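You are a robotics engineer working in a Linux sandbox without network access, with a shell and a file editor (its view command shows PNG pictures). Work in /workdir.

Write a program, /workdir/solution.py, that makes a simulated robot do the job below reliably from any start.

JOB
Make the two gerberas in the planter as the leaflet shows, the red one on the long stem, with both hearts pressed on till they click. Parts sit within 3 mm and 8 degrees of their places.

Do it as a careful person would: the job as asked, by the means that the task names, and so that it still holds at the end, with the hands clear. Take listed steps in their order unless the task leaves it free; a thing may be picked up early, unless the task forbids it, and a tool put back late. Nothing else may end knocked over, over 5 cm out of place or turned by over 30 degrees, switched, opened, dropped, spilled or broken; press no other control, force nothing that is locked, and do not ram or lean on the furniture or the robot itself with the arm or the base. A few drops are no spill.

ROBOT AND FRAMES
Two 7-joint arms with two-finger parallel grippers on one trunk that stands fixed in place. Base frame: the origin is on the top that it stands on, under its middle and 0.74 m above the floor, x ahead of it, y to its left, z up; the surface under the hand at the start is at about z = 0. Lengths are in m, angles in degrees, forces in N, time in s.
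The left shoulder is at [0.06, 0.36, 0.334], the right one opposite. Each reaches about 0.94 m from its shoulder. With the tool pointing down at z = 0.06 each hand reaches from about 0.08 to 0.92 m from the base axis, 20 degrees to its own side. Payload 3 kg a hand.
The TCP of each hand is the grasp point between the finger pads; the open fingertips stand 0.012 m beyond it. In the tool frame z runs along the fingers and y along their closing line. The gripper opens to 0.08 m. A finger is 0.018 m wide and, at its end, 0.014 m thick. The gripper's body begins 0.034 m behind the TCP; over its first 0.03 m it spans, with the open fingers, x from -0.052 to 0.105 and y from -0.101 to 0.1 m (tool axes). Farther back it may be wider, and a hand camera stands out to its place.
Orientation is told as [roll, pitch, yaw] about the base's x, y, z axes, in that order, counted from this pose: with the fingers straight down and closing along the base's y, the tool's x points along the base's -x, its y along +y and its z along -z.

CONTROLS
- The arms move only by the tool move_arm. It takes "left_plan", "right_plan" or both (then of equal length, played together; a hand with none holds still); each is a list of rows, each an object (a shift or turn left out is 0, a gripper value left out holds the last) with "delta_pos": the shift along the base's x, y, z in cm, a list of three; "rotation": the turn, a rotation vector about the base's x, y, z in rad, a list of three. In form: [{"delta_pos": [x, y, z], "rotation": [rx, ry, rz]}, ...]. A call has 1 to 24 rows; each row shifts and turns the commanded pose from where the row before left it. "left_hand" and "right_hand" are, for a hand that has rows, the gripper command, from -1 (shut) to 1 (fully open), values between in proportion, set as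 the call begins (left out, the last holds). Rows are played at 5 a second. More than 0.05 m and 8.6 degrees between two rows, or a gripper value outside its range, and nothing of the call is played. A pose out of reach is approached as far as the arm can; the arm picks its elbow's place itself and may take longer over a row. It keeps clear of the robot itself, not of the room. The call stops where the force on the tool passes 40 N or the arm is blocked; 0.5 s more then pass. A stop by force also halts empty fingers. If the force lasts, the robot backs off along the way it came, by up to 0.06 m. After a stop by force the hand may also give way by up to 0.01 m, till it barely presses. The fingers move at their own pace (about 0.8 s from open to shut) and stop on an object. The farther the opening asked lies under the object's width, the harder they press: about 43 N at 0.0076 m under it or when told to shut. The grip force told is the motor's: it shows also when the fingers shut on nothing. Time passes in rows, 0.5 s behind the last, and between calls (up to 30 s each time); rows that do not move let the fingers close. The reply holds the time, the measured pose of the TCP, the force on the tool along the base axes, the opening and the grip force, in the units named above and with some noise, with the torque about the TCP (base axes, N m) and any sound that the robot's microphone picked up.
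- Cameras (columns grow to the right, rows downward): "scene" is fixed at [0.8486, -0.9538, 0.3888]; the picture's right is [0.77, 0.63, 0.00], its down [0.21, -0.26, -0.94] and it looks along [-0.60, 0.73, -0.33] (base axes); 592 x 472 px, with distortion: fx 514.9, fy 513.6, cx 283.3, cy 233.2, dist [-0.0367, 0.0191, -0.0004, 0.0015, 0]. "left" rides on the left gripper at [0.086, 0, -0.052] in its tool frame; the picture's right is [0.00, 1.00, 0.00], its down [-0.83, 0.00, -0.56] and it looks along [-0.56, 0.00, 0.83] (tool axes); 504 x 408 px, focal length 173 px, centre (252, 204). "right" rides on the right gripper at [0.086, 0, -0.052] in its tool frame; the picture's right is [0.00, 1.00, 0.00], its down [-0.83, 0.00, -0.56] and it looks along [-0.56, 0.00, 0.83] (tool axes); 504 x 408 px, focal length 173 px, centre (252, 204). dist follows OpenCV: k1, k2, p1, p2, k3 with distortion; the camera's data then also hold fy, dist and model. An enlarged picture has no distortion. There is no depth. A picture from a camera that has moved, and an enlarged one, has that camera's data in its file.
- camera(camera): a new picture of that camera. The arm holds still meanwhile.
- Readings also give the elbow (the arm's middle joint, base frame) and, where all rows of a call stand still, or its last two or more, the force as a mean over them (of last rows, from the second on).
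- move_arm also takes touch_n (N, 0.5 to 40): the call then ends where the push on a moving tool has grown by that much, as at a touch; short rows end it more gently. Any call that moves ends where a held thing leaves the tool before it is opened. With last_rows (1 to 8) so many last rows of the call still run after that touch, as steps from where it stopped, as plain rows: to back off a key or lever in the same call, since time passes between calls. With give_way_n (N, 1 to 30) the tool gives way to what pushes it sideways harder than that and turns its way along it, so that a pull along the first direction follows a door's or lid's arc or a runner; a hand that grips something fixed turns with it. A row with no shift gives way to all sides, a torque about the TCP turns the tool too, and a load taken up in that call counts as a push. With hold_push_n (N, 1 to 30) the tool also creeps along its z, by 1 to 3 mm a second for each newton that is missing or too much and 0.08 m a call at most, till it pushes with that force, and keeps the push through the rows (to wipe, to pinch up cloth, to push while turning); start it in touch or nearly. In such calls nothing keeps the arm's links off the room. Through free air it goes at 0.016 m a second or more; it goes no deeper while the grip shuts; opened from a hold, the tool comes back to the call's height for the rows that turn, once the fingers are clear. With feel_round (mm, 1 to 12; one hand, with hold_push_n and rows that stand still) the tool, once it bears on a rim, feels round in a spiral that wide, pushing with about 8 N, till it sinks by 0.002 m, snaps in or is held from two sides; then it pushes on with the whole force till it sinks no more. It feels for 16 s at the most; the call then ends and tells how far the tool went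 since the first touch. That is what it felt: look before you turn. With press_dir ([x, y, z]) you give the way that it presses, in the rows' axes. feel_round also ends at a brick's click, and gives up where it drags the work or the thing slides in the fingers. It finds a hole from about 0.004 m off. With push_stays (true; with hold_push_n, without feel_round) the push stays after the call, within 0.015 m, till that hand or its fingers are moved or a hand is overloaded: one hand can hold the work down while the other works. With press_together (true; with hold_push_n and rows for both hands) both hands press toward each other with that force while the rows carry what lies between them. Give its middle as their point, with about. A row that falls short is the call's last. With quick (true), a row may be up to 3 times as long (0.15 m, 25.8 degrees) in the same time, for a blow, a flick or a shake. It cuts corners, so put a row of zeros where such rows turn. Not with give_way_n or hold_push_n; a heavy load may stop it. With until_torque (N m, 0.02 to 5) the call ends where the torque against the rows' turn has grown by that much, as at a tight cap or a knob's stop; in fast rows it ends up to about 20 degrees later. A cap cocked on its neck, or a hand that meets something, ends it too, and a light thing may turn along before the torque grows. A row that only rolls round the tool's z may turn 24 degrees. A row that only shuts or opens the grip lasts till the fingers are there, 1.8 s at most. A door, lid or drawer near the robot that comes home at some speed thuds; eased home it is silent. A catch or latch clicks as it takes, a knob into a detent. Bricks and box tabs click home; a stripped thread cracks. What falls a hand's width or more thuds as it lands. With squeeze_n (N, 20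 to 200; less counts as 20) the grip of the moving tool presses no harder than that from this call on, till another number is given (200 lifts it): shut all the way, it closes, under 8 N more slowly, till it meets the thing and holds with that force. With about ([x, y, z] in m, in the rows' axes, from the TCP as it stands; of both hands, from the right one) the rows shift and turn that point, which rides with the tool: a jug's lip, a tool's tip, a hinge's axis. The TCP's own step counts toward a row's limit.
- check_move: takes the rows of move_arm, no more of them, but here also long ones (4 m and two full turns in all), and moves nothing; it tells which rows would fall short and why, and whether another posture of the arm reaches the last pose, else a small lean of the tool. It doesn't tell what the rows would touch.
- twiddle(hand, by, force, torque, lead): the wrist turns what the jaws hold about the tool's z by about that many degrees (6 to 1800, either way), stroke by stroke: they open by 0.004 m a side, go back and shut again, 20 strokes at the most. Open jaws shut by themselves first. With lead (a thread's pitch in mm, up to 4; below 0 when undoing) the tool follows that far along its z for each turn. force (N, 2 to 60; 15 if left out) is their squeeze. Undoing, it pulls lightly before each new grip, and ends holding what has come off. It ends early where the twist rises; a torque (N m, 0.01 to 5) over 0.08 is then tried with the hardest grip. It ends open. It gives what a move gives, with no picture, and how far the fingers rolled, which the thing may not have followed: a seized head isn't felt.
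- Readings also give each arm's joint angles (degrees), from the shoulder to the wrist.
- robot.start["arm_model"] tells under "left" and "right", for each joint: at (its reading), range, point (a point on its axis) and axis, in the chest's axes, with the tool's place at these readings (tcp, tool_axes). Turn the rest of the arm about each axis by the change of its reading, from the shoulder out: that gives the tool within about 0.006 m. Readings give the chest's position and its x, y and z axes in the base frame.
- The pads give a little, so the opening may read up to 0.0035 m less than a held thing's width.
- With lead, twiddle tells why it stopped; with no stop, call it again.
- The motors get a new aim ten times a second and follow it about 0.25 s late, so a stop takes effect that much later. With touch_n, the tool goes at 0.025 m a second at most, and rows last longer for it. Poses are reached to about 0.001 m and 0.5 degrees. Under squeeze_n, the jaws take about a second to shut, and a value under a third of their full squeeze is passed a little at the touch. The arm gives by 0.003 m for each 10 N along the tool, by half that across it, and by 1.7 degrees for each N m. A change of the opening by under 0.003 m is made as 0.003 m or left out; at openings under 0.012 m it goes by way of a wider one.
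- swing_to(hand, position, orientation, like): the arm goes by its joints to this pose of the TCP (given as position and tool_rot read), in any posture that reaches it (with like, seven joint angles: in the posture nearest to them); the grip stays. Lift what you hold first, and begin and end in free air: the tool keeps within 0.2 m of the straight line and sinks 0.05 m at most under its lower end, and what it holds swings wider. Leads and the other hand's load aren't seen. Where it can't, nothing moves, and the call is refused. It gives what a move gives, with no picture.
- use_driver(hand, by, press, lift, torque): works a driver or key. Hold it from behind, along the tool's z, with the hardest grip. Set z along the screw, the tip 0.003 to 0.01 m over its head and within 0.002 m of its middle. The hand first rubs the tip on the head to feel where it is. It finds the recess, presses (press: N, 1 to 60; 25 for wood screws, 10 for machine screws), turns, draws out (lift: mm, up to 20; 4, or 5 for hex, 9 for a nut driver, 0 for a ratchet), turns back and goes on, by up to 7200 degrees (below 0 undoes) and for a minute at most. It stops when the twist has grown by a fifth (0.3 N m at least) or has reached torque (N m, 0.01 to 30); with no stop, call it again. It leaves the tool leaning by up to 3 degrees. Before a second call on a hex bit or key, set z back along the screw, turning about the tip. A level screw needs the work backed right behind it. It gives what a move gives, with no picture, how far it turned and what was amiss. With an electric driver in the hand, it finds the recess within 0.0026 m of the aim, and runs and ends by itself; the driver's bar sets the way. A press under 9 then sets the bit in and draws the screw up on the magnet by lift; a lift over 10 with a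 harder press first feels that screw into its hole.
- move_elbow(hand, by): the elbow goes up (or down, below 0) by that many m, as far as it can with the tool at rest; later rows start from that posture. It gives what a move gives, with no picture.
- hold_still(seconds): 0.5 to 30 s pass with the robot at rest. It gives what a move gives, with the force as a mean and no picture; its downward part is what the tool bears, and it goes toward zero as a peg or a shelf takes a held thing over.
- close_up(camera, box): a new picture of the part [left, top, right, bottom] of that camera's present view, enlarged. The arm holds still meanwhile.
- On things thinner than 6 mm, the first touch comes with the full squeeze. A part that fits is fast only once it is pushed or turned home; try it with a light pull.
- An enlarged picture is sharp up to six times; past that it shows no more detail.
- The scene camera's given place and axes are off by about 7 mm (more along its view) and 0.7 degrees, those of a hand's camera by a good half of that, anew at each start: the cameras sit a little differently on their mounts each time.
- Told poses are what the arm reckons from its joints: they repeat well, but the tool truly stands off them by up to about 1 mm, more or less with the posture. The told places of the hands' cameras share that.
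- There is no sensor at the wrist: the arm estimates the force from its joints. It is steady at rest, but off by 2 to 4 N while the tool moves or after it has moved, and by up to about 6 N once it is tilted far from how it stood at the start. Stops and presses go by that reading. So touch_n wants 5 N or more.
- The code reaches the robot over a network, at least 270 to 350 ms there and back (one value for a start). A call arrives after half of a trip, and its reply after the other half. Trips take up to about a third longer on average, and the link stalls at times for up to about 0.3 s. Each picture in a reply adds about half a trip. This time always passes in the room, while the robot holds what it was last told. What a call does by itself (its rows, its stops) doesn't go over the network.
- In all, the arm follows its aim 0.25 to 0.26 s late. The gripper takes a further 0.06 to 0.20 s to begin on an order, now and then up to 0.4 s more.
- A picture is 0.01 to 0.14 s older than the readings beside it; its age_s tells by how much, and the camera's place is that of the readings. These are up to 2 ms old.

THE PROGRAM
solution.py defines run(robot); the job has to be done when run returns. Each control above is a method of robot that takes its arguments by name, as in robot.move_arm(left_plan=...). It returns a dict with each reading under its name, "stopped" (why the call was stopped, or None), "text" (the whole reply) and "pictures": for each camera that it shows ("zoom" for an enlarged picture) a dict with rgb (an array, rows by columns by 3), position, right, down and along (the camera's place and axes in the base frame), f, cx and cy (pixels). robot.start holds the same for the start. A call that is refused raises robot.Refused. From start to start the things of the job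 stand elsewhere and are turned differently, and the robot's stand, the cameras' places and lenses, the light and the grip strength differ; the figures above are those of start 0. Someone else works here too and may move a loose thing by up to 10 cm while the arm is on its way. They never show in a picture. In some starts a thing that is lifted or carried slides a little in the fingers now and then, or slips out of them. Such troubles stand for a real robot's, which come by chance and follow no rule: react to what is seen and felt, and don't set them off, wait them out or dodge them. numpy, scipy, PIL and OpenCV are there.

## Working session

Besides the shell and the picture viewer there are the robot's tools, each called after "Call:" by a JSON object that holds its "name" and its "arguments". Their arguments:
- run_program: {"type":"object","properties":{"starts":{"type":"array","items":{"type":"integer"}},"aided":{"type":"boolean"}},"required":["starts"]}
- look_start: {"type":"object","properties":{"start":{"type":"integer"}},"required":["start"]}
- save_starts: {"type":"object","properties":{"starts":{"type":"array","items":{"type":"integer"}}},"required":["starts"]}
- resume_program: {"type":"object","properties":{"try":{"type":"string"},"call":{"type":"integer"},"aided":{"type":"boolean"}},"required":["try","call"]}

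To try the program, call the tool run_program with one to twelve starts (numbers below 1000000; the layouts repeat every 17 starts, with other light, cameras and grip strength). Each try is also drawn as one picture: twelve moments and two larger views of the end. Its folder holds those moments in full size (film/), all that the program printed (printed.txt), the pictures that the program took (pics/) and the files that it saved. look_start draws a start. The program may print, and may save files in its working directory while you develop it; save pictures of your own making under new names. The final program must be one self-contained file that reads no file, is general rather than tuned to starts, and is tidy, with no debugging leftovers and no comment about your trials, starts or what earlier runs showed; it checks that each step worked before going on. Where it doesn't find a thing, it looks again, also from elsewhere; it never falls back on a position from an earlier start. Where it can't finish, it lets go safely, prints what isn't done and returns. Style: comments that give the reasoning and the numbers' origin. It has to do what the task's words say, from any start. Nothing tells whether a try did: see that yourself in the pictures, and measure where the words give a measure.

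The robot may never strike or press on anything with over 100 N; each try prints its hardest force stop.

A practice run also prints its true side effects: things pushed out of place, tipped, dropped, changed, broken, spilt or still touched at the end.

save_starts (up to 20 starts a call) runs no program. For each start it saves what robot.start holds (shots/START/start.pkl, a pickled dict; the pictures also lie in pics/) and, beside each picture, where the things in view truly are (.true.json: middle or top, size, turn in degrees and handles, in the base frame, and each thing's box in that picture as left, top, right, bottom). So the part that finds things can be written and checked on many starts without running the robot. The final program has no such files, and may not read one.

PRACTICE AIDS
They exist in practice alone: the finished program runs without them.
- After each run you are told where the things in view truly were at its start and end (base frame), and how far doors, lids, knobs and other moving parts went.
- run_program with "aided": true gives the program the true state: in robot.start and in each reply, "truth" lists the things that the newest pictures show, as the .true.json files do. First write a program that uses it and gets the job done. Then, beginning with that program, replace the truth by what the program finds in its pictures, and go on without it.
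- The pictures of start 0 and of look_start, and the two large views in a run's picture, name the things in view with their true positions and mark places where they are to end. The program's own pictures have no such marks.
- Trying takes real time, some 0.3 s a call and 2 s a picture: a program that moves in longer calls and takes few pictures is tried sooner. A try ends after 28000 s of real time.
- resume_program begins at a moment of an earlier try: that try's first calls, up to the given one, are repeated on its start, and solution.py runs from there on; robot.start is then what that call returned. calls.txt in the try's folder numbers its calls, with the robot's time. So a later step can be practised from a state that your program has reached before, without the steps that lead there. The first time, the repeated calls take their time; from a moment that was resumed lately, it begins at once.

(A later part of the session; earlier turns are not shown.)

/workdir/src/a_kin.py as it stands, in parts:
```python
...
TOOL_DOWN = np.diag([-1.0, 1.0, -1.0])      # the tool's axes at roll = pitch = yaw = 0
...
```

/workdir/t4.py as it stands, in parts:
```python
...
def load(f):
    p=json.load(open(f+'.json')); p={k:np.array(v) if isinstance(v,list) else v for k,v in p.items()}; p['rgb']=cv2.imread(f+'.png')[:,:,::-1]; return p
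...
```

Call:
{"name": "run_program", "arguments": {"starts": [10], "aided": true}}

```text
start 10: the program ran to its end; ended at 175 s after 134 calls; force stops 0; side effects: none; picture: runs/007_start10/film.png
truly, at the start (base frame, m): stick planter middle [0.326, -0.204, 0.026], turned -47.0 degrees; long green stem middle [0.365, -0.058, 0.083], turned 58.0 degrees; green sepal ring middle [0.131, 0.061, 0.006], turned -116.0 degrees; large red petal ring middle [0.3, 0.072, 0.006], turned 66.0 degrees; small red petal ring middle [0.255, -0.277, 0.006], turned 146.0 degrees; short green stem middle [0.45, -0.111, 0.066], turned 58.0 degrees; green sepal ring middle [0.495, -0.502, 0.006], turned 28.0 degrees; large yellow petal ring middle [0.534, -0.184, 0.006], turned -36.0 degrees; small yellow petal ring middle [0.187, 0.168, 0.006], turned 171.0 degrees; brown flower heart middle [0.153, -0.067, 0.007], turned -14.0 degrees; brown flower heart middle [0.646, -0.406, 0.007], turned -35.0 degrees; leaflet middle [0.627, 0.021, 0.133], turned -43.0 degrees; stem block middle [0.408, -0.084, 0.015], turned -32.0 degrees
truly, at the end (base frame, m): stick planter middle [0.326, -0.204, 0.026], turned -47.0 degrees; long green stem middle [0.286, -0.162, 0.103], turned 58.0 degrees; green sepal ring middle [0.131, 0.061, 0.006], turned -116.0 degrees; large red petal ring middle [0.3, 0.072, 0.006], turned 66.0 degrees; small red petal ring middle [0.255, -0.277, 0.006], turned 146.0 degrees; short green stem middle [0.365, -0.247, 0.086], turned 54.0 degrees; green sepal ring middle [0.366, -0.247, 0.116], turned -60.0 degrees; large yellow petal ring middle [0.365, -0.247, 0.127], turned -176.0 degrees; small yellow petal ring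 middle [0.187, 0.168, 0.006], turned 171.0 degrees; brown flower heart middle [0.153, -0.067, 0.007], turned -14.0 degrees; brown flower heart middle [0.365, -0.247, 0.152], turned -127.0 degrees; stem block middle [0.408, -0.084, 0.015], turned -32.0 degrees; leaflet middle [0.627, 0.021, 0.133], turned -43.0 degrees
}
swing 158.3 [0.3667, -0.2478, 0.2606] [0.1, 0.1, -99.8] F [1.6, -0.4, 0.1] w 0.027 28.6 [17.8, -35.2, 2.4, 163.3, 1.8, 51.7, 118.4] None {}
move 160.5 [0.3549, -0.3166, 0.1904] [0.1, 0.1, -99.8] F [1.7, -0.4, 1.5] w 0.027 28.9 [5.7, -31.3, 3.4, 172.8, 3.0, 38.3, 106.1] None {}
move 162.5 [0.3667, -0.2478, 0.1728] [0.1, 0.0, -99.7] F [-0.5, -1.1, -0.1] w 0.027 29.0 [7.0, -22.0, 15.9, 168.5, 10.8, 33.1, 112.4] None {}
   truth [('short green stem', [0.365, -0.246, 0.086], 0, [0.02, 0.151]), ('green sepal ring', [0.366, -0.246, 0.116], 0, [0.11, 0.121]), ('large yellow petal ring', [0.366, -0.247, 0.127], 0, [0.121, 0.132]), ('brown flower heart', [0.367, -0.248, 0.164], 0, [0.157, 0.171])]
thread 164.8 [0.3677, -0.248, 0.1674] [0.1, 0.1, -99.7] F [0.3, -0.9, 1.9] w 0.027 28.9 [6.7, -20.7, 16.0, 168.6, 10.7, 31.7, 112.4] stopped in row 4 (right hand): the force on the tool changed by as much as was asked; the commanded pose now lies on the row's line, as far along as the tool got {'stopped in row 4 (right hand)': "the force on the tool changed by as much as was asked; the commanded pose now lies on the row's line, as far along as the tool got"}
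   truth [('short green stem', [0.365, -0.247, 0.085], 0, [0.02, 0.151]), ('green sepal ring', [0.366, -0.247, 0.115], 0, [0.11, 0.121]), ('large yellow petal ring', [0.365, -0.247, 0.126], 0, [0.121, 0.132]), ('brown flower heart', [0.368, -0.249, 0.158], 0, [0.151, 0.166])]
press 169.4 [0.3692, -0.248, 0.1611] [0.5, 0.2, -99.7] F [-0.8, -0.2, 21.6] w 0.027 29.0 [6.5, -19.2, 16.2, 168.8, 10.6, 29.6, 112.4] None {}
   truth [('short green stem', [0.367, -0.247, 0.085], 2, [0.019, 0.151]), ('green sepal ring', [0.369, -0.247, 0.115], 2, [0.108, 0.122]), ('large yellow petal ring', [0.369, -0.247, 0.126], 2, [0.119, 0.133]), ('brown flower heart', [0.369, -0.249, 0.153], 20, [0.14, 0.166])]
grip 172.2 [0.3687, -0.2483, 0.1615] [0.4, 0.1, -99.8] F [-0.8, -0.4, 0.3] w 0.0399 0.0 [6.4, -19.4, 16.3, 168.8, 10.5, 29.9, 112.5] None {'left_mean force': [0.05, -0.02, -0.03], 'right_mean force': [-0.97, -0.5, 0.53]}
move 173.5 [0.3668, -0.2481, 0.2126] [0.1, -0.2, -99.8] F [0.8, -0.8, -0.9] w 0.0399 0.0 [4.2, -29.8, 18.5, 166.5, 13.2, 42.8, 110.4] None {}
   truth [('short green stem', [0.365, -0.247, 0.086], 0, [0.02, 0.151]), ('green sepal ring', [0.366, -0.247, 0.116], 0, [0.11, 0.121]), ('large yellow petal ring', [0.365, -0.247, 0.127], 0, [0.121, 0.132]), ('brown flower heart', [0.365, -0.247, 0.152], 0, [0.145, 0.159])]
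```

```bash
cd /workdir; cut -c1-330 runs/007_start10/printed.txt | sed -e 's/the force on the tool changed.*/TOUCH/' -e "s/{'left_mean.*//" -e 's/\[[-0-9., ]*\] None.*//' ; cat > dump.py <<'E'
import pickle,sys,cv2,numpy as np
o=pickle.load(open(sys.argv[1],'rb')); a,b=int(sys.argv[2]),int(sys.argv[3]); ims=[]
for k,e in list(enumerate(o))[a:b]:
    im=e[3]['rgb'][:,:,::-1].copy(); cv2.putText(im,f'{k} {e[0]}',(3,14),0,0.5,(255,0,255),1); ims.append(im)
while len(ims)%4: ims.append(ims[0]*0)
cv2.imwrite(sys.argv[4],np.vstack([np.hstack(ims[i:i+4]) for i in range(0,len(ims),4)]))
E
python3 dump.py runs/007_start10/out.pkl 0 12 m1.png;python3 dump.py runs/007_start10/out.pkl 18 34 m2.png
```

```text
swing 2.5 [0.2796, 0.08, 0.4498] [0.1, 0.1, -45.9] F [0.5, 0.1, 0.4] w 0.0801 0.1 
swing 4.9 [0.45, -0.1101, 0.2108] [0.0, -0.1, 45.1] F [0.2, -1.1, 0.6] w 0.0801 0.0 
grip 6.6 [0.4502, -0.1105, 0.211] [0.0, -0.2, 45.0] F [0.3, -0.9, 0.5] w 0.0303 0.1 
move 8.8 [0.4502, -0.1113, 0.1124] [0.1, -0.2, 45.0] F [-0.1, 1.0, 1.3] w 0.0303 0.0 
grip 10.8 [0.45, -0.1112, 0.1126] [0.0, -0.2, 45.0] F [-0.3, 1.0, 1.6] w 0.0054 28.9 
move 12.8 [0.4503, -0.1113, 0.142] [0.0, -0.2, 45.0] F [-0.5, -0.2, -0.8] w 0.0054 28.9 
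move 14.0 [0.4499, -0.1111, 0.1907] [0.0, -0.2, 45.0] F [0.8, 0.3, -2.0] w 0.0054 29.7 
move 17.1 [0.3669, -0.248, 0.1873] [0.0, -0.3, 45.1] F [0.3, 2.0, 0.3] w 0.0054 28.5 
move 18.8 [0.3672, -0.2477, 0.17] [0.0, -0.2, 45.0] F [-0.1, 0.3, 0.7] w 0.0054 28.9 
   truth [('short green stem', [0.368, -0.247, 0.123], 0, [0.057, 0.188])]
insert 23.1 [0.3669, -0.2468, 0.1327] [0.0, -0.1, 45.0] F [-0.4, 0.4, 2.8] w 0.0054 28.6 [25.3, -12.5, -5.9, 169.4, -3.1, 23.0, -22.7] stopped in row 12 (right hand): TOUCH
   truth [('short green stem', [0.367, -0.247, 0.086], 1, [0.02, 0.151])]
push 25.5 [0.3673, -0.247, 0.1327] [0.1, -0.3, 45.0] F [-0.1, 1.3, 2.1] w 0.0054 28.9 [25.3, -12.5, -6.1, 169.4, -2.8, 22.9, -23.0] stopped in row 5 (right hand): TOUCH
   truth [('short green stem', [0.367, -0.247, 0.086], 1, [0.02, 0.151])]
grip 27.6 [0.3673, -0.247, 0.1326] [0.1, -0.3, 45.0] F [0.2, -0.4, 1.0] w 0.0303 0.2 
move 29.6 [0.3664, -0.2476, 0.212] [0.1, 0.0, 45.0] F [0.9, 0.2, -0.7] w 0.0303 0.0 
   truth [('short green stem', [0.366, -0.247, 0.086], 1, [0.02, 0.151])]
swing 32.4 [0.3646, -0.0575, 0.2458] [-0.5, 0.2, 45.0] F [0.5, -0.3, -0.5] w 0.0303 0.0 
grip 33.5 [0.365, -0.0583, 0.2459] [-0.1, 0.1, 45.0] F [0.3, 0.2, -0.8] w 0.0303 0.0 
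move 35.7 [0.3647, -0.0577, 0.148] [-0.1, 0.2, 45.0] F [1.5, -0.3, 1.7] w 0.0303 0.0 
grip 37.7 [0.3646, -0.0581, 0.1479] [-0.1, 0.1, 45.0] F [1.7, -0.2, 1.4] w 0.0054 28.6 
move 39.8 [0.3652, -0.0579, 0.1768] [-0.1, 0.1, 45.0] F [0.5, 0.2, -2.1] w 0.0054 28.9 
move 41.1 [0.3646, -0.0579, 0.2253] [-0.1, 0.1, 45.0] F [0.8, -0.5, -1.3] w 0.0054 28.7 
move 44.0 [0.2855, -0.1598, 0.2225] [-0.1, 0.1, 45.0] F [1.1, 1.2, 0.0] w 0.0054 29.4 
move 45.7 [0.2851, -0.1597, 0.2056] [-0.1, 0.1, 45.0] F [0.6, 1.4, 1.2] w 0.0054 29.0 
   truth [('long green stem', [0.285, -0.16, 0.141], 0, [0.058, 0.224])]
insert 50.0 [0.2857, -0.1601, 0.1678] [-0.2, 0.0, 45.0] F [2.2, 1.1, 0.8] w 0.0054 29.4 [41.6, -25.6, -0.1, 173.2, -0.5, 32.4, -3.0] stopped in row 12 (right hand): TOUCH
   truth [('long green stem', [0.286, -0.161, 0.103], 1, [0.02, 0.186])]
push 52.7 [0.2858, -0.1594, 0.1677] [-0.4, -0.4, 45.0] F [2.5, 0.9, 0.6] w 0.0054 29.3 [41.5, -25.6, 0.2, 173.4, -0.5, 31.9, -2.9] stopped in row 6 (right hand): TOUCH
   truth [('long green stem', [0.286, -0.161, 0.103], 1, [0.02, 0.186])]
grip 54.5 [0.2855, -0.1601, 0.1674] [0.1, -0.1, 45.0] F [1.2, 1.1, 0.3] w 0.0303 0.0 
move 56.5 [0.2854, -0.1605, 0.2471] [0.1, -0.1, 45.0] F [-0.2, 0.9, -1.4] w 0.0303 0.0 
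   truth [('long green stem', [0.286, -0.162, 0.103], 0, [0.02, 0.186])]
move 58.8 [0.285, -0.1604, 0.2804] [0.1, -0.1, 45.0] F [-0.3, -1.1, -0.9] w 0.0303 0.0 
swing 61.3 [0.4569, -0.4261, 0.3] [0.3, 0.1, 0.1] F [-0.5, 2.2, 0.0] w 0.0303 0.2 
move 63.7 [0.4952, -0.5021, 0.0997] [0.2, 0.1, 0.2] F [0.0, -0.2, -0.4] w 0.0303 0.0 
grip 65.0 [0.495, -0.5019, 0.0998] [0.1, 0.0, 0.2] F [0.3, -0.4, -0.3] w 0.0453 0.0 
move 67.5 [0.4949, -0.502, 0.0253] [0.2, 0.0, 0.2] F [0.1, 1.7, 0.2] w 0.0453 0.0 
touch 70.0 [0.4957, -0.502, 0.0154] [0.1, 0.0, 0.2] F [-0.2, 0.1, 1.0] w 0.0453 0.2 [-14.5, 26.0, -2.5, 142.4, 6.1, 11.7, -22.8] stopped in row 8 (right hand): TOUCH
move 71.1 [0.494, -0.5018, 0.0163] [0.1, 0.0, 0.2] F [0.4, 0.3, -0.5] w 0.0453 0.1 
grip 73.1 [0.4941, -0.5018, 0.0163] [0.2, 0.0, 0.2] F [0.5, 0.3, -0.7] w 0.018 28.9 
move 75.3 [0.4753, -0.4641, 0.1001] [0.1, 0.0, 0.2] F [-0.6, -0.6, -1.9] w 0.018 29.4 
move 77.3 [0.4759, -0.4634, 0.28] [0.1, 0.1, 0.2] F [0.0, 0.1, -0.3] w 0.018 29.3 
swing 82.1 [0.3668, -0.2479, 0.2605] [0.1, 0.0, -99.7] F [1.2, -0.6, -0.5] w 0.0177 29.0 
move 84.2 [0.3547, -0.3162, 0.1913] [0.1, 0.0, -100.1] F [0.4, 1.2, 1.7] w 0.0177 28.7 
move 86.3 [0.3671, -0.2481, 0.1713] [0.0, 0.0, -100.1] F [0.4, -0.3, 0.6] w 0.0177 29.2 
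   truth [('short green stem', [0.365, -0.247, 0.086], 0, [0.02, 0.151]), ('green sepal ring', [0.367, -0.249, 0.161], 0, [0.155, 0.166])]
thread 88.3 [0.3676, -0.2485, 0.1671] [0.0, 0.0, -100.1] F [1.2, 0.0, 2.8] w 0.0177 29.2 [8.2, -20.6, 14.2, 168.6, 9.4, 31.7, 113.6] stopped in row 4 (right hand): TOUCH
   truth [('short green stem', [0.365, -0.247, 0.085], 0, [0.02, 0.151]), ('green sepal ring', [0.367, -0.249, 0.156], 0, [0.151, 0.162])]
grip 90.3 [0.3675, -0.2485, 0.1671] [0.0, 0.0, -100.1] F [1.3, 0.1, 0.5] w 0.0396 0.0 
move 91.6 [0.3671, -0.2483, 0.227] [0.0, 0.0, -100.1] F [0.1, -0.8, -1.7] w 0.0396 0.0 
   truth [('short green stem', [0.365, -0.247, 0.086], 0, [0.02, 0.151]), ('green sepal ring', [0.366, -0.247, 0.116], 0, [0.11, 0.121])]
move 93.9 [0.3667, -0.2488, 0.2799] [0.1, 0.0, -100.1] F [1.1, 0.1, -0.3] w 0.0396 0.0 
swing 98.2 [0.4845, -0.2033, 0.2997] [0.1, 0.2, 44.9] F [-1.8, 0.1, 1.5] w 0.0396 0.2 
move 100.4 [0.5337, -0.1838, 0.1] [0.2, 0.2, 44.9] F [-0.6, -0.6, 2.0] w 0.0396 0.1 
grip 101.7 [0.5335, -0.184, 0.1001] [0.1, 0.2, 44.9] F [-0.6, -0.4, 1.6] w 0.0447 0.1 
move 104.3 [0.5345, -0.1834, 0.0254] [0.1, 0.2, 44.9] F [-0.8, -1.5, 0.7] w 0.0447 0.0 
touch 106.6 [0.534, -0.1838, 0.0164] [0.1, 0.2, 44.9] F [-0.9, -0.9, 2.4] w 0.0447 0.1 [20.2, 29.8, 0.1, 133.5, -0.1, 17.0, -24.4] stopped in row 7 (right hand): TOUCH
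move 107.6 [0.534, -0.1838, 0.0164] [0.1, 0.2, 44.9] F [-0.9, -0.7, 2.0] w 0.0447 0.1 
grip 109.6 [0.5341, -0.1838, 0.0164] [0.1, 0.2, 44.9] F [-0.7, -0.5, 0.7] w 0.018 28.7 
move 111.7 [0.5087, -0.1949, 0.1001] [0.1, 0.2, 44.8] F [0.1, -0.8, -0.7] w 0.0177 28.7 
move 113.7 [0.5083, -0.1933, 0.2798] [0.1, 0.2, 44.9] F [0.1, -1.4, -0.3] w 0.0177 28.6 
swing 118.7 [0.3668, -0.248, 0.2605] [0.0, 0.0, -99.7] F [2.2, -0.2, 1.3] w 0.0177 28.5 
move 120.9 [0.3545, -0.3166, 0.1907] [-0.1, 0.1, -100.1] F [0.1, -0.7, 0.5] w 0.0177 28.8 
move 123.0 [0.3668, -0.2477, 0.1727] [-0.1, 0.0, -100.1] F [0.2, -0.9, 1.3] w 0.0177 29.2 
   truth [('short green stem', [0.365, -0.247, 0.086], 0, [0.02, 0.151]), ('green sepal ring', [0.366, -0.247, 0.116], 0, [0.11, 0.121]), ('large yellow petal ring', [0.367, -0.249, 0.162], 0, [0.156, 0.168])]
thread 127.4 [0.3677, -0.2476, 0.1372] [-0.1, 0.1, -100.1] F [-0.3, 0.0, 2.1] w 0.0177 29.5 [7.6, -13.8, 14.9, 169.1, 8.8, 24.6, 114.1] stopped in row 15 (right hand): TOUCH
   truth [('short green stem', [0.367, -0.248, 0.085], 1, [0.02, 0.151]), ('green sepal ring', [0.367, -0.248, 0.115], 1, [0.11, 0.121]), ('large yellow petal ring', [0.367, -0.248, 0.127], 0, [0.121, 0.132])]
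grip 129.4 [0.3677, -0.2476, 0.1373] [-0.1, 0.1, -100.1] F [-0.1, -0.3, 0.5] w 0.0396 0.3 
move 130.7 [0.3666, -0.2479, 0.197] [-0.1, 0.1, -100.1] F [1.1, -1.0, -0.9] w 0.0396 0.1 
   truth [('short green stem', [0.365, -0.246, 0.086], 0, [0.02, 0.151]), ('green sepal ring', [0.366, -0.246, 0.116], 0, [0.11, 0.121]), ('large yellow petal ring', [0.366, -0.247, 0.127], 0, [0.121, 0.132])]
move 133.2 [0.367, -0.248, 0.2799] [-0.1, 0.1, -100.1] F [0.6, -0.7, -0.6] w 0.0396 0.0 
swing 136.8 [0.5618, -0.3584, 0.2998] [0.1, -0.2, 0.0] F [-0.3, 1.3, 0.9] w 0.0396 0.0 
move 139.3 [0.6468, -0.4065, 0.1003] [0.1, 0.0, 0.0] F [-0.6, -0.1, -0.1] w 0.0396 0.0 
grip 140.8 [0.6461, -0.4064, 0.0998] [0.1, -0.1, 0.0] F [-0.3, 0.2, 0.6] w 0.0447 0.0 
move 143.3 [0.6462, -0.4066, 0.0255] [0.1, 0.0, 0.0] F [1.3, 0.0, 1.0] w 0.0447 0.2 
touch 146.2 [0.6469, -0.4056, 0.0122] [0.1, 0.0, 0.0] F [0.9, -0.3, 0.6] w 0.0444 0.1 [-2.9, 38.4, -1.4, 116.1, 2.2, 25.4, -6.0] stopped in row 10 (right hand): TOUCH
move 147.2 [0.645, -0.4063, 0.0167] [0.1, -0.1, 0.0] F [0.2, -0.2, -0.6] w 0.0447 0.1 
grip 149.5 [0.645, -0.4062, 0.0165] [0.1, 0.0, 0.0] F [0.3, -0.2, -0.8] w 0.027 29.0 
move 151.7 [0.604, -0.3823, 0.0994] [0.1, 0.0, 0.0] F [0.9, -0.6, -0.4] w 0.027 28.6 
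move 153.9 [0.604, -0.3818, 0.2806] [0.1, 0.0, 0.0] F [0.1, 0.0, -1.7] w 0.027 29.0 
swing 158.3 [0.3667, -0.2478, 0.2606] [0.1, 0.1, -99.8] F [1.6, -0.4, 0.1] w 0.027 28.6 
move 160.5 [0.3549, -0.3166, 0.1904] [0.1, 0.1, -99.8] F [1.7, -0.4, 1.5] w 0.027 28.9 
move 162.5 [0.3667, -0.2478, 0.1728] [0.1, 0.0, -99.7] F [-0.5, -1.1, -0.1] w 0.027 29.0 
   truth [('short green stem', [0.365, -0.246, 0.086], 0, [0.02, 0.151]), ('green sepal ring', [0.366, -0.246, 0.116], 0, [0.11, 0.121]), ('large yellow petal ring', [0.366, -0.247, 0.127], 0, [0.121, 0.132]), ('brown flower heart', [0.367, -0.248, 0.164], 0, [0.157, 0.171])]
thread 164.8 [0.3677, -0.248, 0.1674] [0.1, 0.1, -99.7] F [0.3, -0.9, 1.9] w 0.027 28.9 [6.7, -20.7, 16.0, 168.6, 10.7, 31.7, 112.4] stopped in row 4 (right hand): TOUCH
   truth [('short green stem', [0.365, -0.247, 0.085], 0, [0.02, 0.151]), ('green sepal ring', [0.366, -0.247, 0.115], 0, [0.11, 0.121]), ('large yellow petal ring', [0.365, -0.247, 0.126], 0, [0.121, 0.132]), ('brown flower heart', [0.368, -0.249, 0.158], 0, [0.151, 0.166])]
press 169.4 [0.3692, -0.248, 0.1611] [0.5, 0.2, -99.7] F [-0.8, -0.2, 21.6] w 0.027 29.0 
   truth [('short green stem', [0.367, -0.247, 0.085], 2, [0.019, 0.151]), ('green sepal ring', [0.369, -0.247, 0.115], 2, [0.108, 0.122]), ('large yellow petal ring', [0.369, -0.247, 0.126], 2, [0.119, 0.133]), ('brown flower heart', [0.369, -0.249, 0.153], 20, [0.14, 0.166])]
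grip 172.2 [0.3687, -0.2483, 0.1615] [0.4, 0.1, -99.8] F [-0.8, -0.4, 0.3] w 0.0399 0.0 
move 173.5 [0.3668, -0.2481, 0.2126] [0.1, -0.2, -99.8] F [0.8, -0.8, -0.9] w 0.0399 0.0 
   truth [('short green stem', [0.365, -0.247, 0.086], 0, [0.02, 0.151]), ('green sepal ring', [0.366, -0.247, 0.116], 0, [0.11, 0.121]), ('large yellow petal ring', [0.365, -0.247, 0.127], 0, [0.121, 0.132]), ('brown flower heart', [0.365, -0.247, 0.152], 0, [0.145, 0.159])]
```

View /workdir/m1.png

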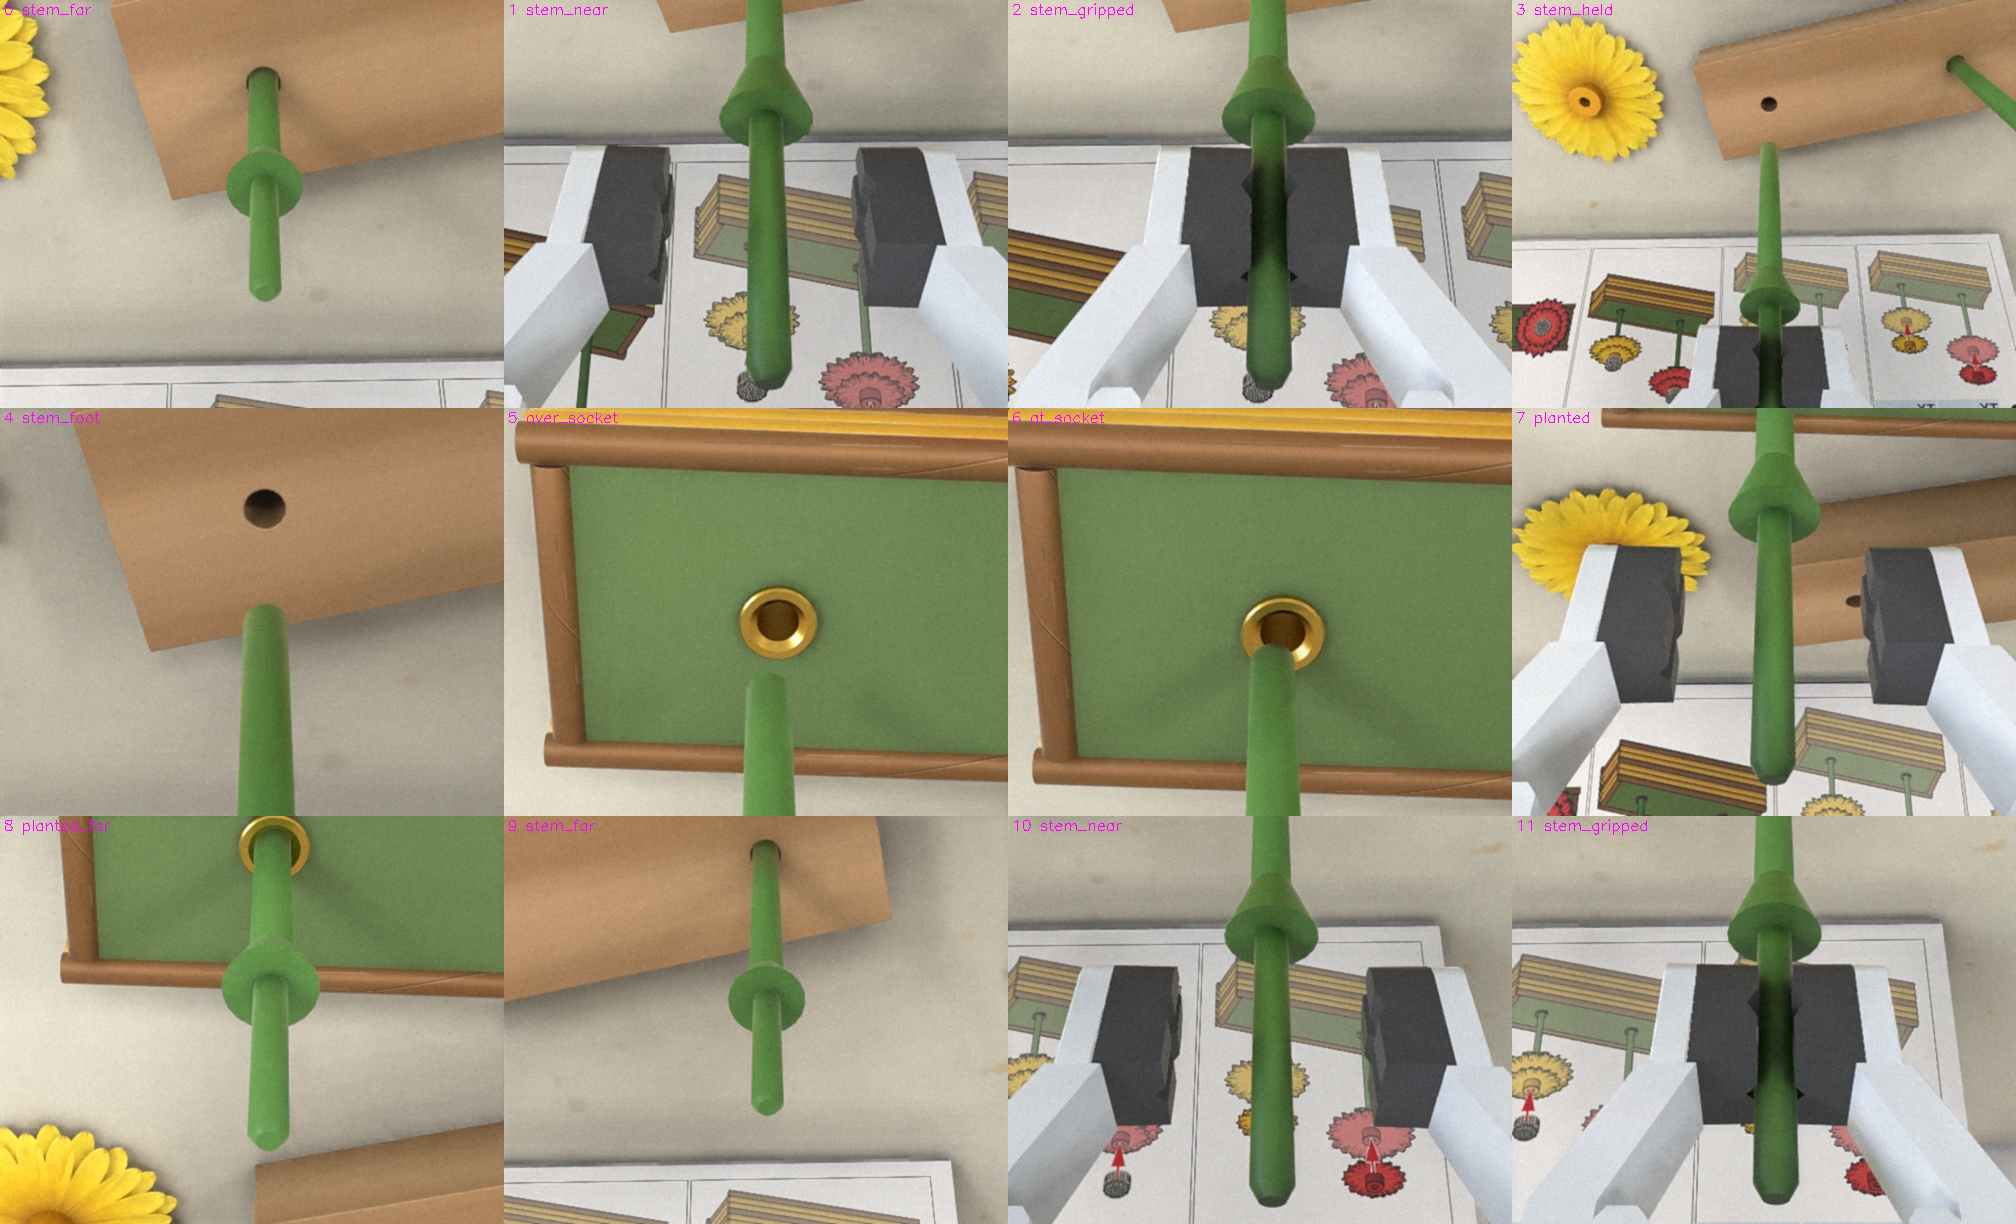

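View /workdir/m2.png

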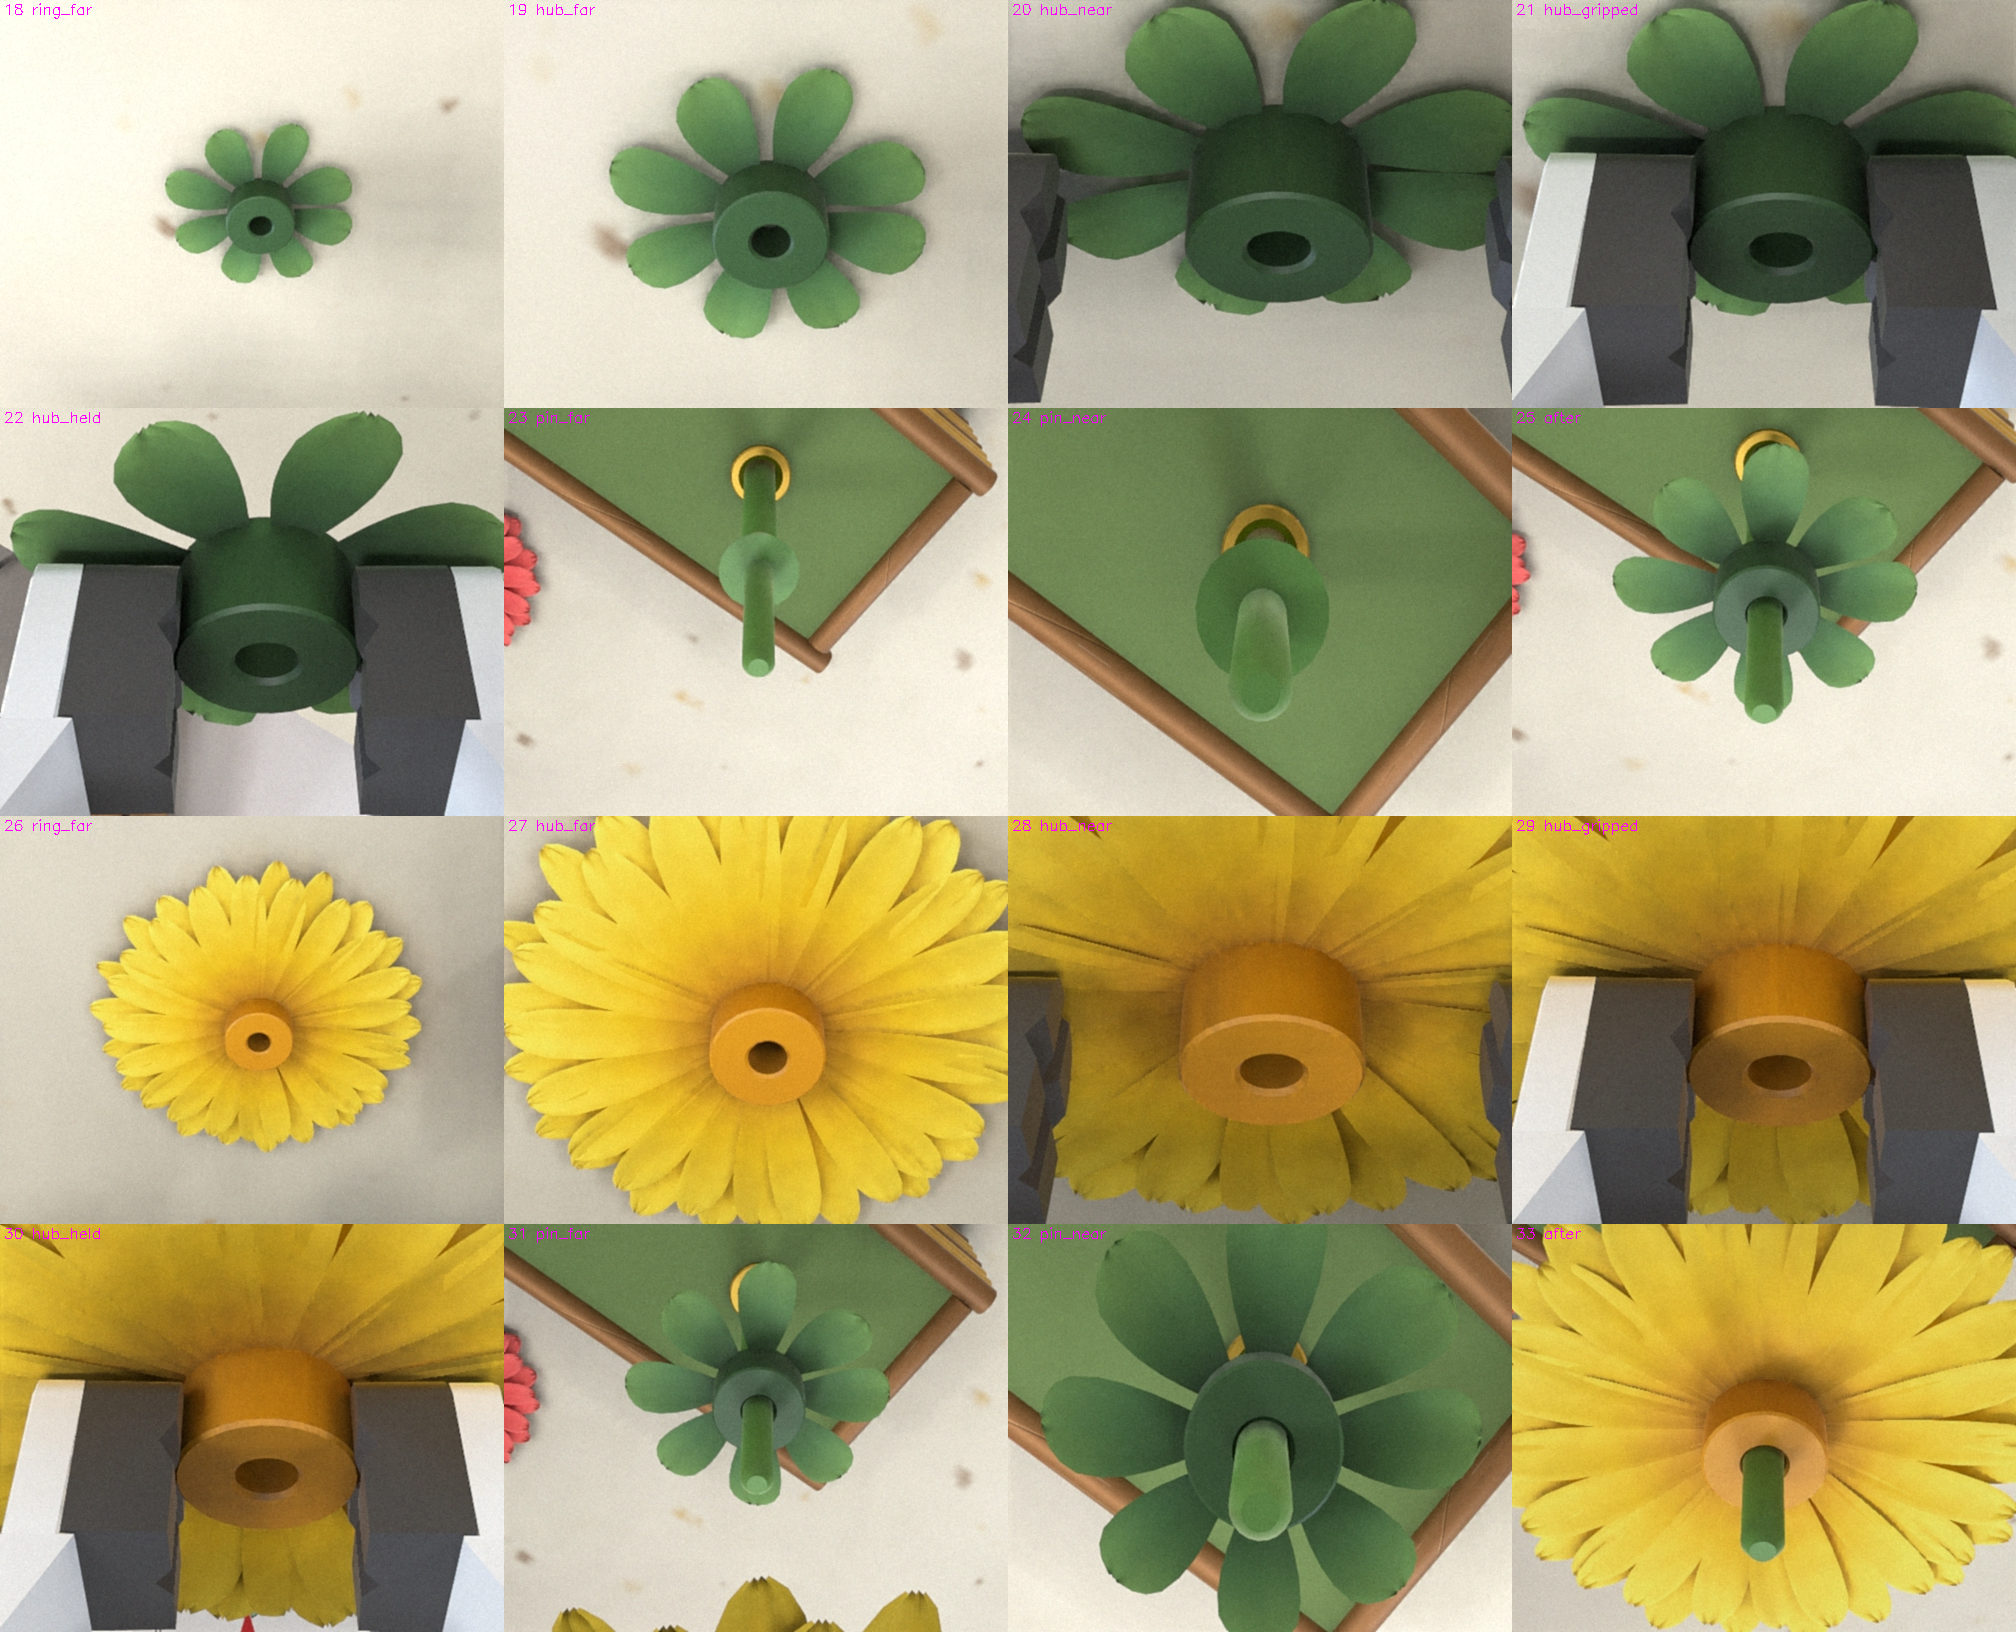

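```bash
cd /workdir; python3 dump.py runs/007_start10/out.pkl 34 42 m1.png; cat > t5.py <<'E'
exec(open('src/a_kin.py').read())
import pickle
o=pickle.load(open('runs/007_start10/out.pkl','rb'))
M=[];
for tag,p,rot,pic,tr in o:
    R=Rotation.from_euler('xyz',rot,degrees=True).as_matrix()@TOOL_DOWN
    M.append(np.r_[R.T@(pic['position']-p),R.T@pic['right'],R.T@pic['along']])
print(np.mean(M,0).round(5),np.std(M,0).round(5))
for s in range(0,17,2):
  st=pickle.load(open(f'shots/{s}/start.pkl','rb'))
  for n in('left','right'):
    R=Rotation.from_euler('xyz',st[n+'_tool_rot'],degrees=True).as_matrix()@TOOL_DOWN; pic=st['pictures'][n]
    print(s,n,np.r_[R.T@(pic['position']-st[n+'_position']),R.T@pic['right'],R.T@pic['along']].round(4),pic['f'],pic['cx'],pic['cy'])
print({k:v for k,v in o[3][3].items() if k!='rgb'})
E
python3 t5.py
```

```text
[ 8.6700e-02 -1.2000e-04 -5.1450e-02  1.2000e-04  1.0000e+00 -8.8000e-04
 -5.6226e-01  8.0000e-04  8.2697e-01] [3.9e-04 2.1e-04 2.3e-04 5.1e-04 3.0e-05 9.8e-04 6.7e-04 8.0e-04 4.6e-04]
0 left [ 8.590e-02 -9.000e-04 -5.330e-02 -1.400e-03  1.000e+00 -3.000e-04
 -5.619e-01 -5.000e-04  8.273e-01] 172.9 252.0 204.0
0 right [ 8.650e-02  6.000e-04 -5.130e-02 -2.500e-03  1.000e+00 -9.000e-04
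 -5.625e-01 -6.000e-04  8.267e-01] 172.9 252.0 204.0
2 left [ 8.740e-02 -7.000e-04 -5.230e-02  5.000e-04  1.000e+00 -1.100e-03
 -5.622e-01  1.300e-03  8.270e-01] 172.9 252.0 204.0
2 right [ 8.590e-02 -1.000e-04 -5.140e-02  4.000e-04  1.000e+00 -1.400e-03
 -5.624e-01  1.400e-03  8.269e-01] 172.9 252.0 204.0
4 left [ 8.750e-02 -3.000e-04 -5.310e-02  1.000e-04  1.000e+00  6.000e-04
 -5.615e-01 -3.000e-04  8.275e-01] 172.9 252.0 204.0
4 right [ 8.590e-02  1.000e-04 -5.140e-02  1.000e-04  1.000e+00  1.200e-03
 -5.624e-01 -9.000e-04  8.268e-01] 172.9 252.0 204.0
6 left [ 8.540e-02  2.000e-04 -5.360e-02  0.000e+00  1.000e+00 -2.100e-03
 -5.632e-01  1.700e-03  8.263e-01] 172.9 252.0 204.0
6 right [ 8.730e-02 -2.000e-04 -5.110e-02 -7.000e-04  1.000e+00 -2.600e-03
 -5.635e-01  1.800e-03  8.260e-01] 172.9 252.0 204.0
8 left [ 8.620e-02 -7.000e-04 -5.300e-02  2.000e-04  1.000e+00  1.000e-03
 -5.633e-01 -7.000e-04  8.263e-01] 172.9 252.0 204.0
8 right [ 8.620e-02  6.000e-04 -5.150e-02  7.000e-04  1.000e+00  5.000e-04
 -5.633e-01  1.000e-04  8.263e-01] 172.9 252.0 204.0
10 left [ 8.600e-02  7.000e-04 -5.270e-02 -5.000e-04  1.000e+00 -1.800e-03
 -5.628e-01  1.300e-03  8.266e-01] 172.9 252.0 204.0
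10 right [ 8.670e-02  0.000e+00 -5.130e-02  5.000e-04  1.000e+00 -1.100e-03
 -5.618e-01  1.200e-03  8.273e-01] 172.9 252.0 204.0
12 left [ 8.630e-02  7.000e-04 -5.270e-02  0.000e+00  1.000e+00  5.000e-04
 -5.633e-01 -3.000e-04  8.263e-01] 172.9 252.0 204.0
12 right [ 8.620e-02 -7.000e-04 -5.050e-02  2.000e-04  1.000e+00  4.000e-04
 -5.633e-01 -2.000e-04  8.263e-01] 172.9 252.0 204.0
14 left [ 8.650e-02 -1.000e-04 -5.170e-02 -9.000e-04  1.000e+00 -2.000e-04
 -5.634e-01 -3.000e-04  8.262e-01] 172.9 252.0 204.0
14 right [ 8.570e-02 -2.000e-04 -5.150e-02  1.000e-04  1.000e+00 -3.000e-04
 -5.633e-01  3.000e-04  8.263e-01] 172.9 252.0 204.0
16 left [ 8.710e-02  5.000e-04 -5.330e-02 -6.000e-04  1.000e+00 -5.000e-04
 -5.615e-01  0.000e+00  8.276e-01] 172.9 252.0 204.0
16 right [ 8.640e-02 -6.000e-04 -5.130e-02  2.000e-04  1.000e+00  1.000e-04
 -5.618e-01  0.000e+00  8.274e-01] 172.9 252.0 204.0
{'position': array([ 0.3882, -0.1728,  0.2415]), 'right': array([-0.7075,  0.7068,  0.0017]), 'down': array([0.5836, 0.5829, 0.5653]), 'along': array([ 0.3986,  0.401 , -0.8249]), 'f': 410.1, 'cx': 252.0, 'cy': 180.3, 'age_s': 0.041}
```

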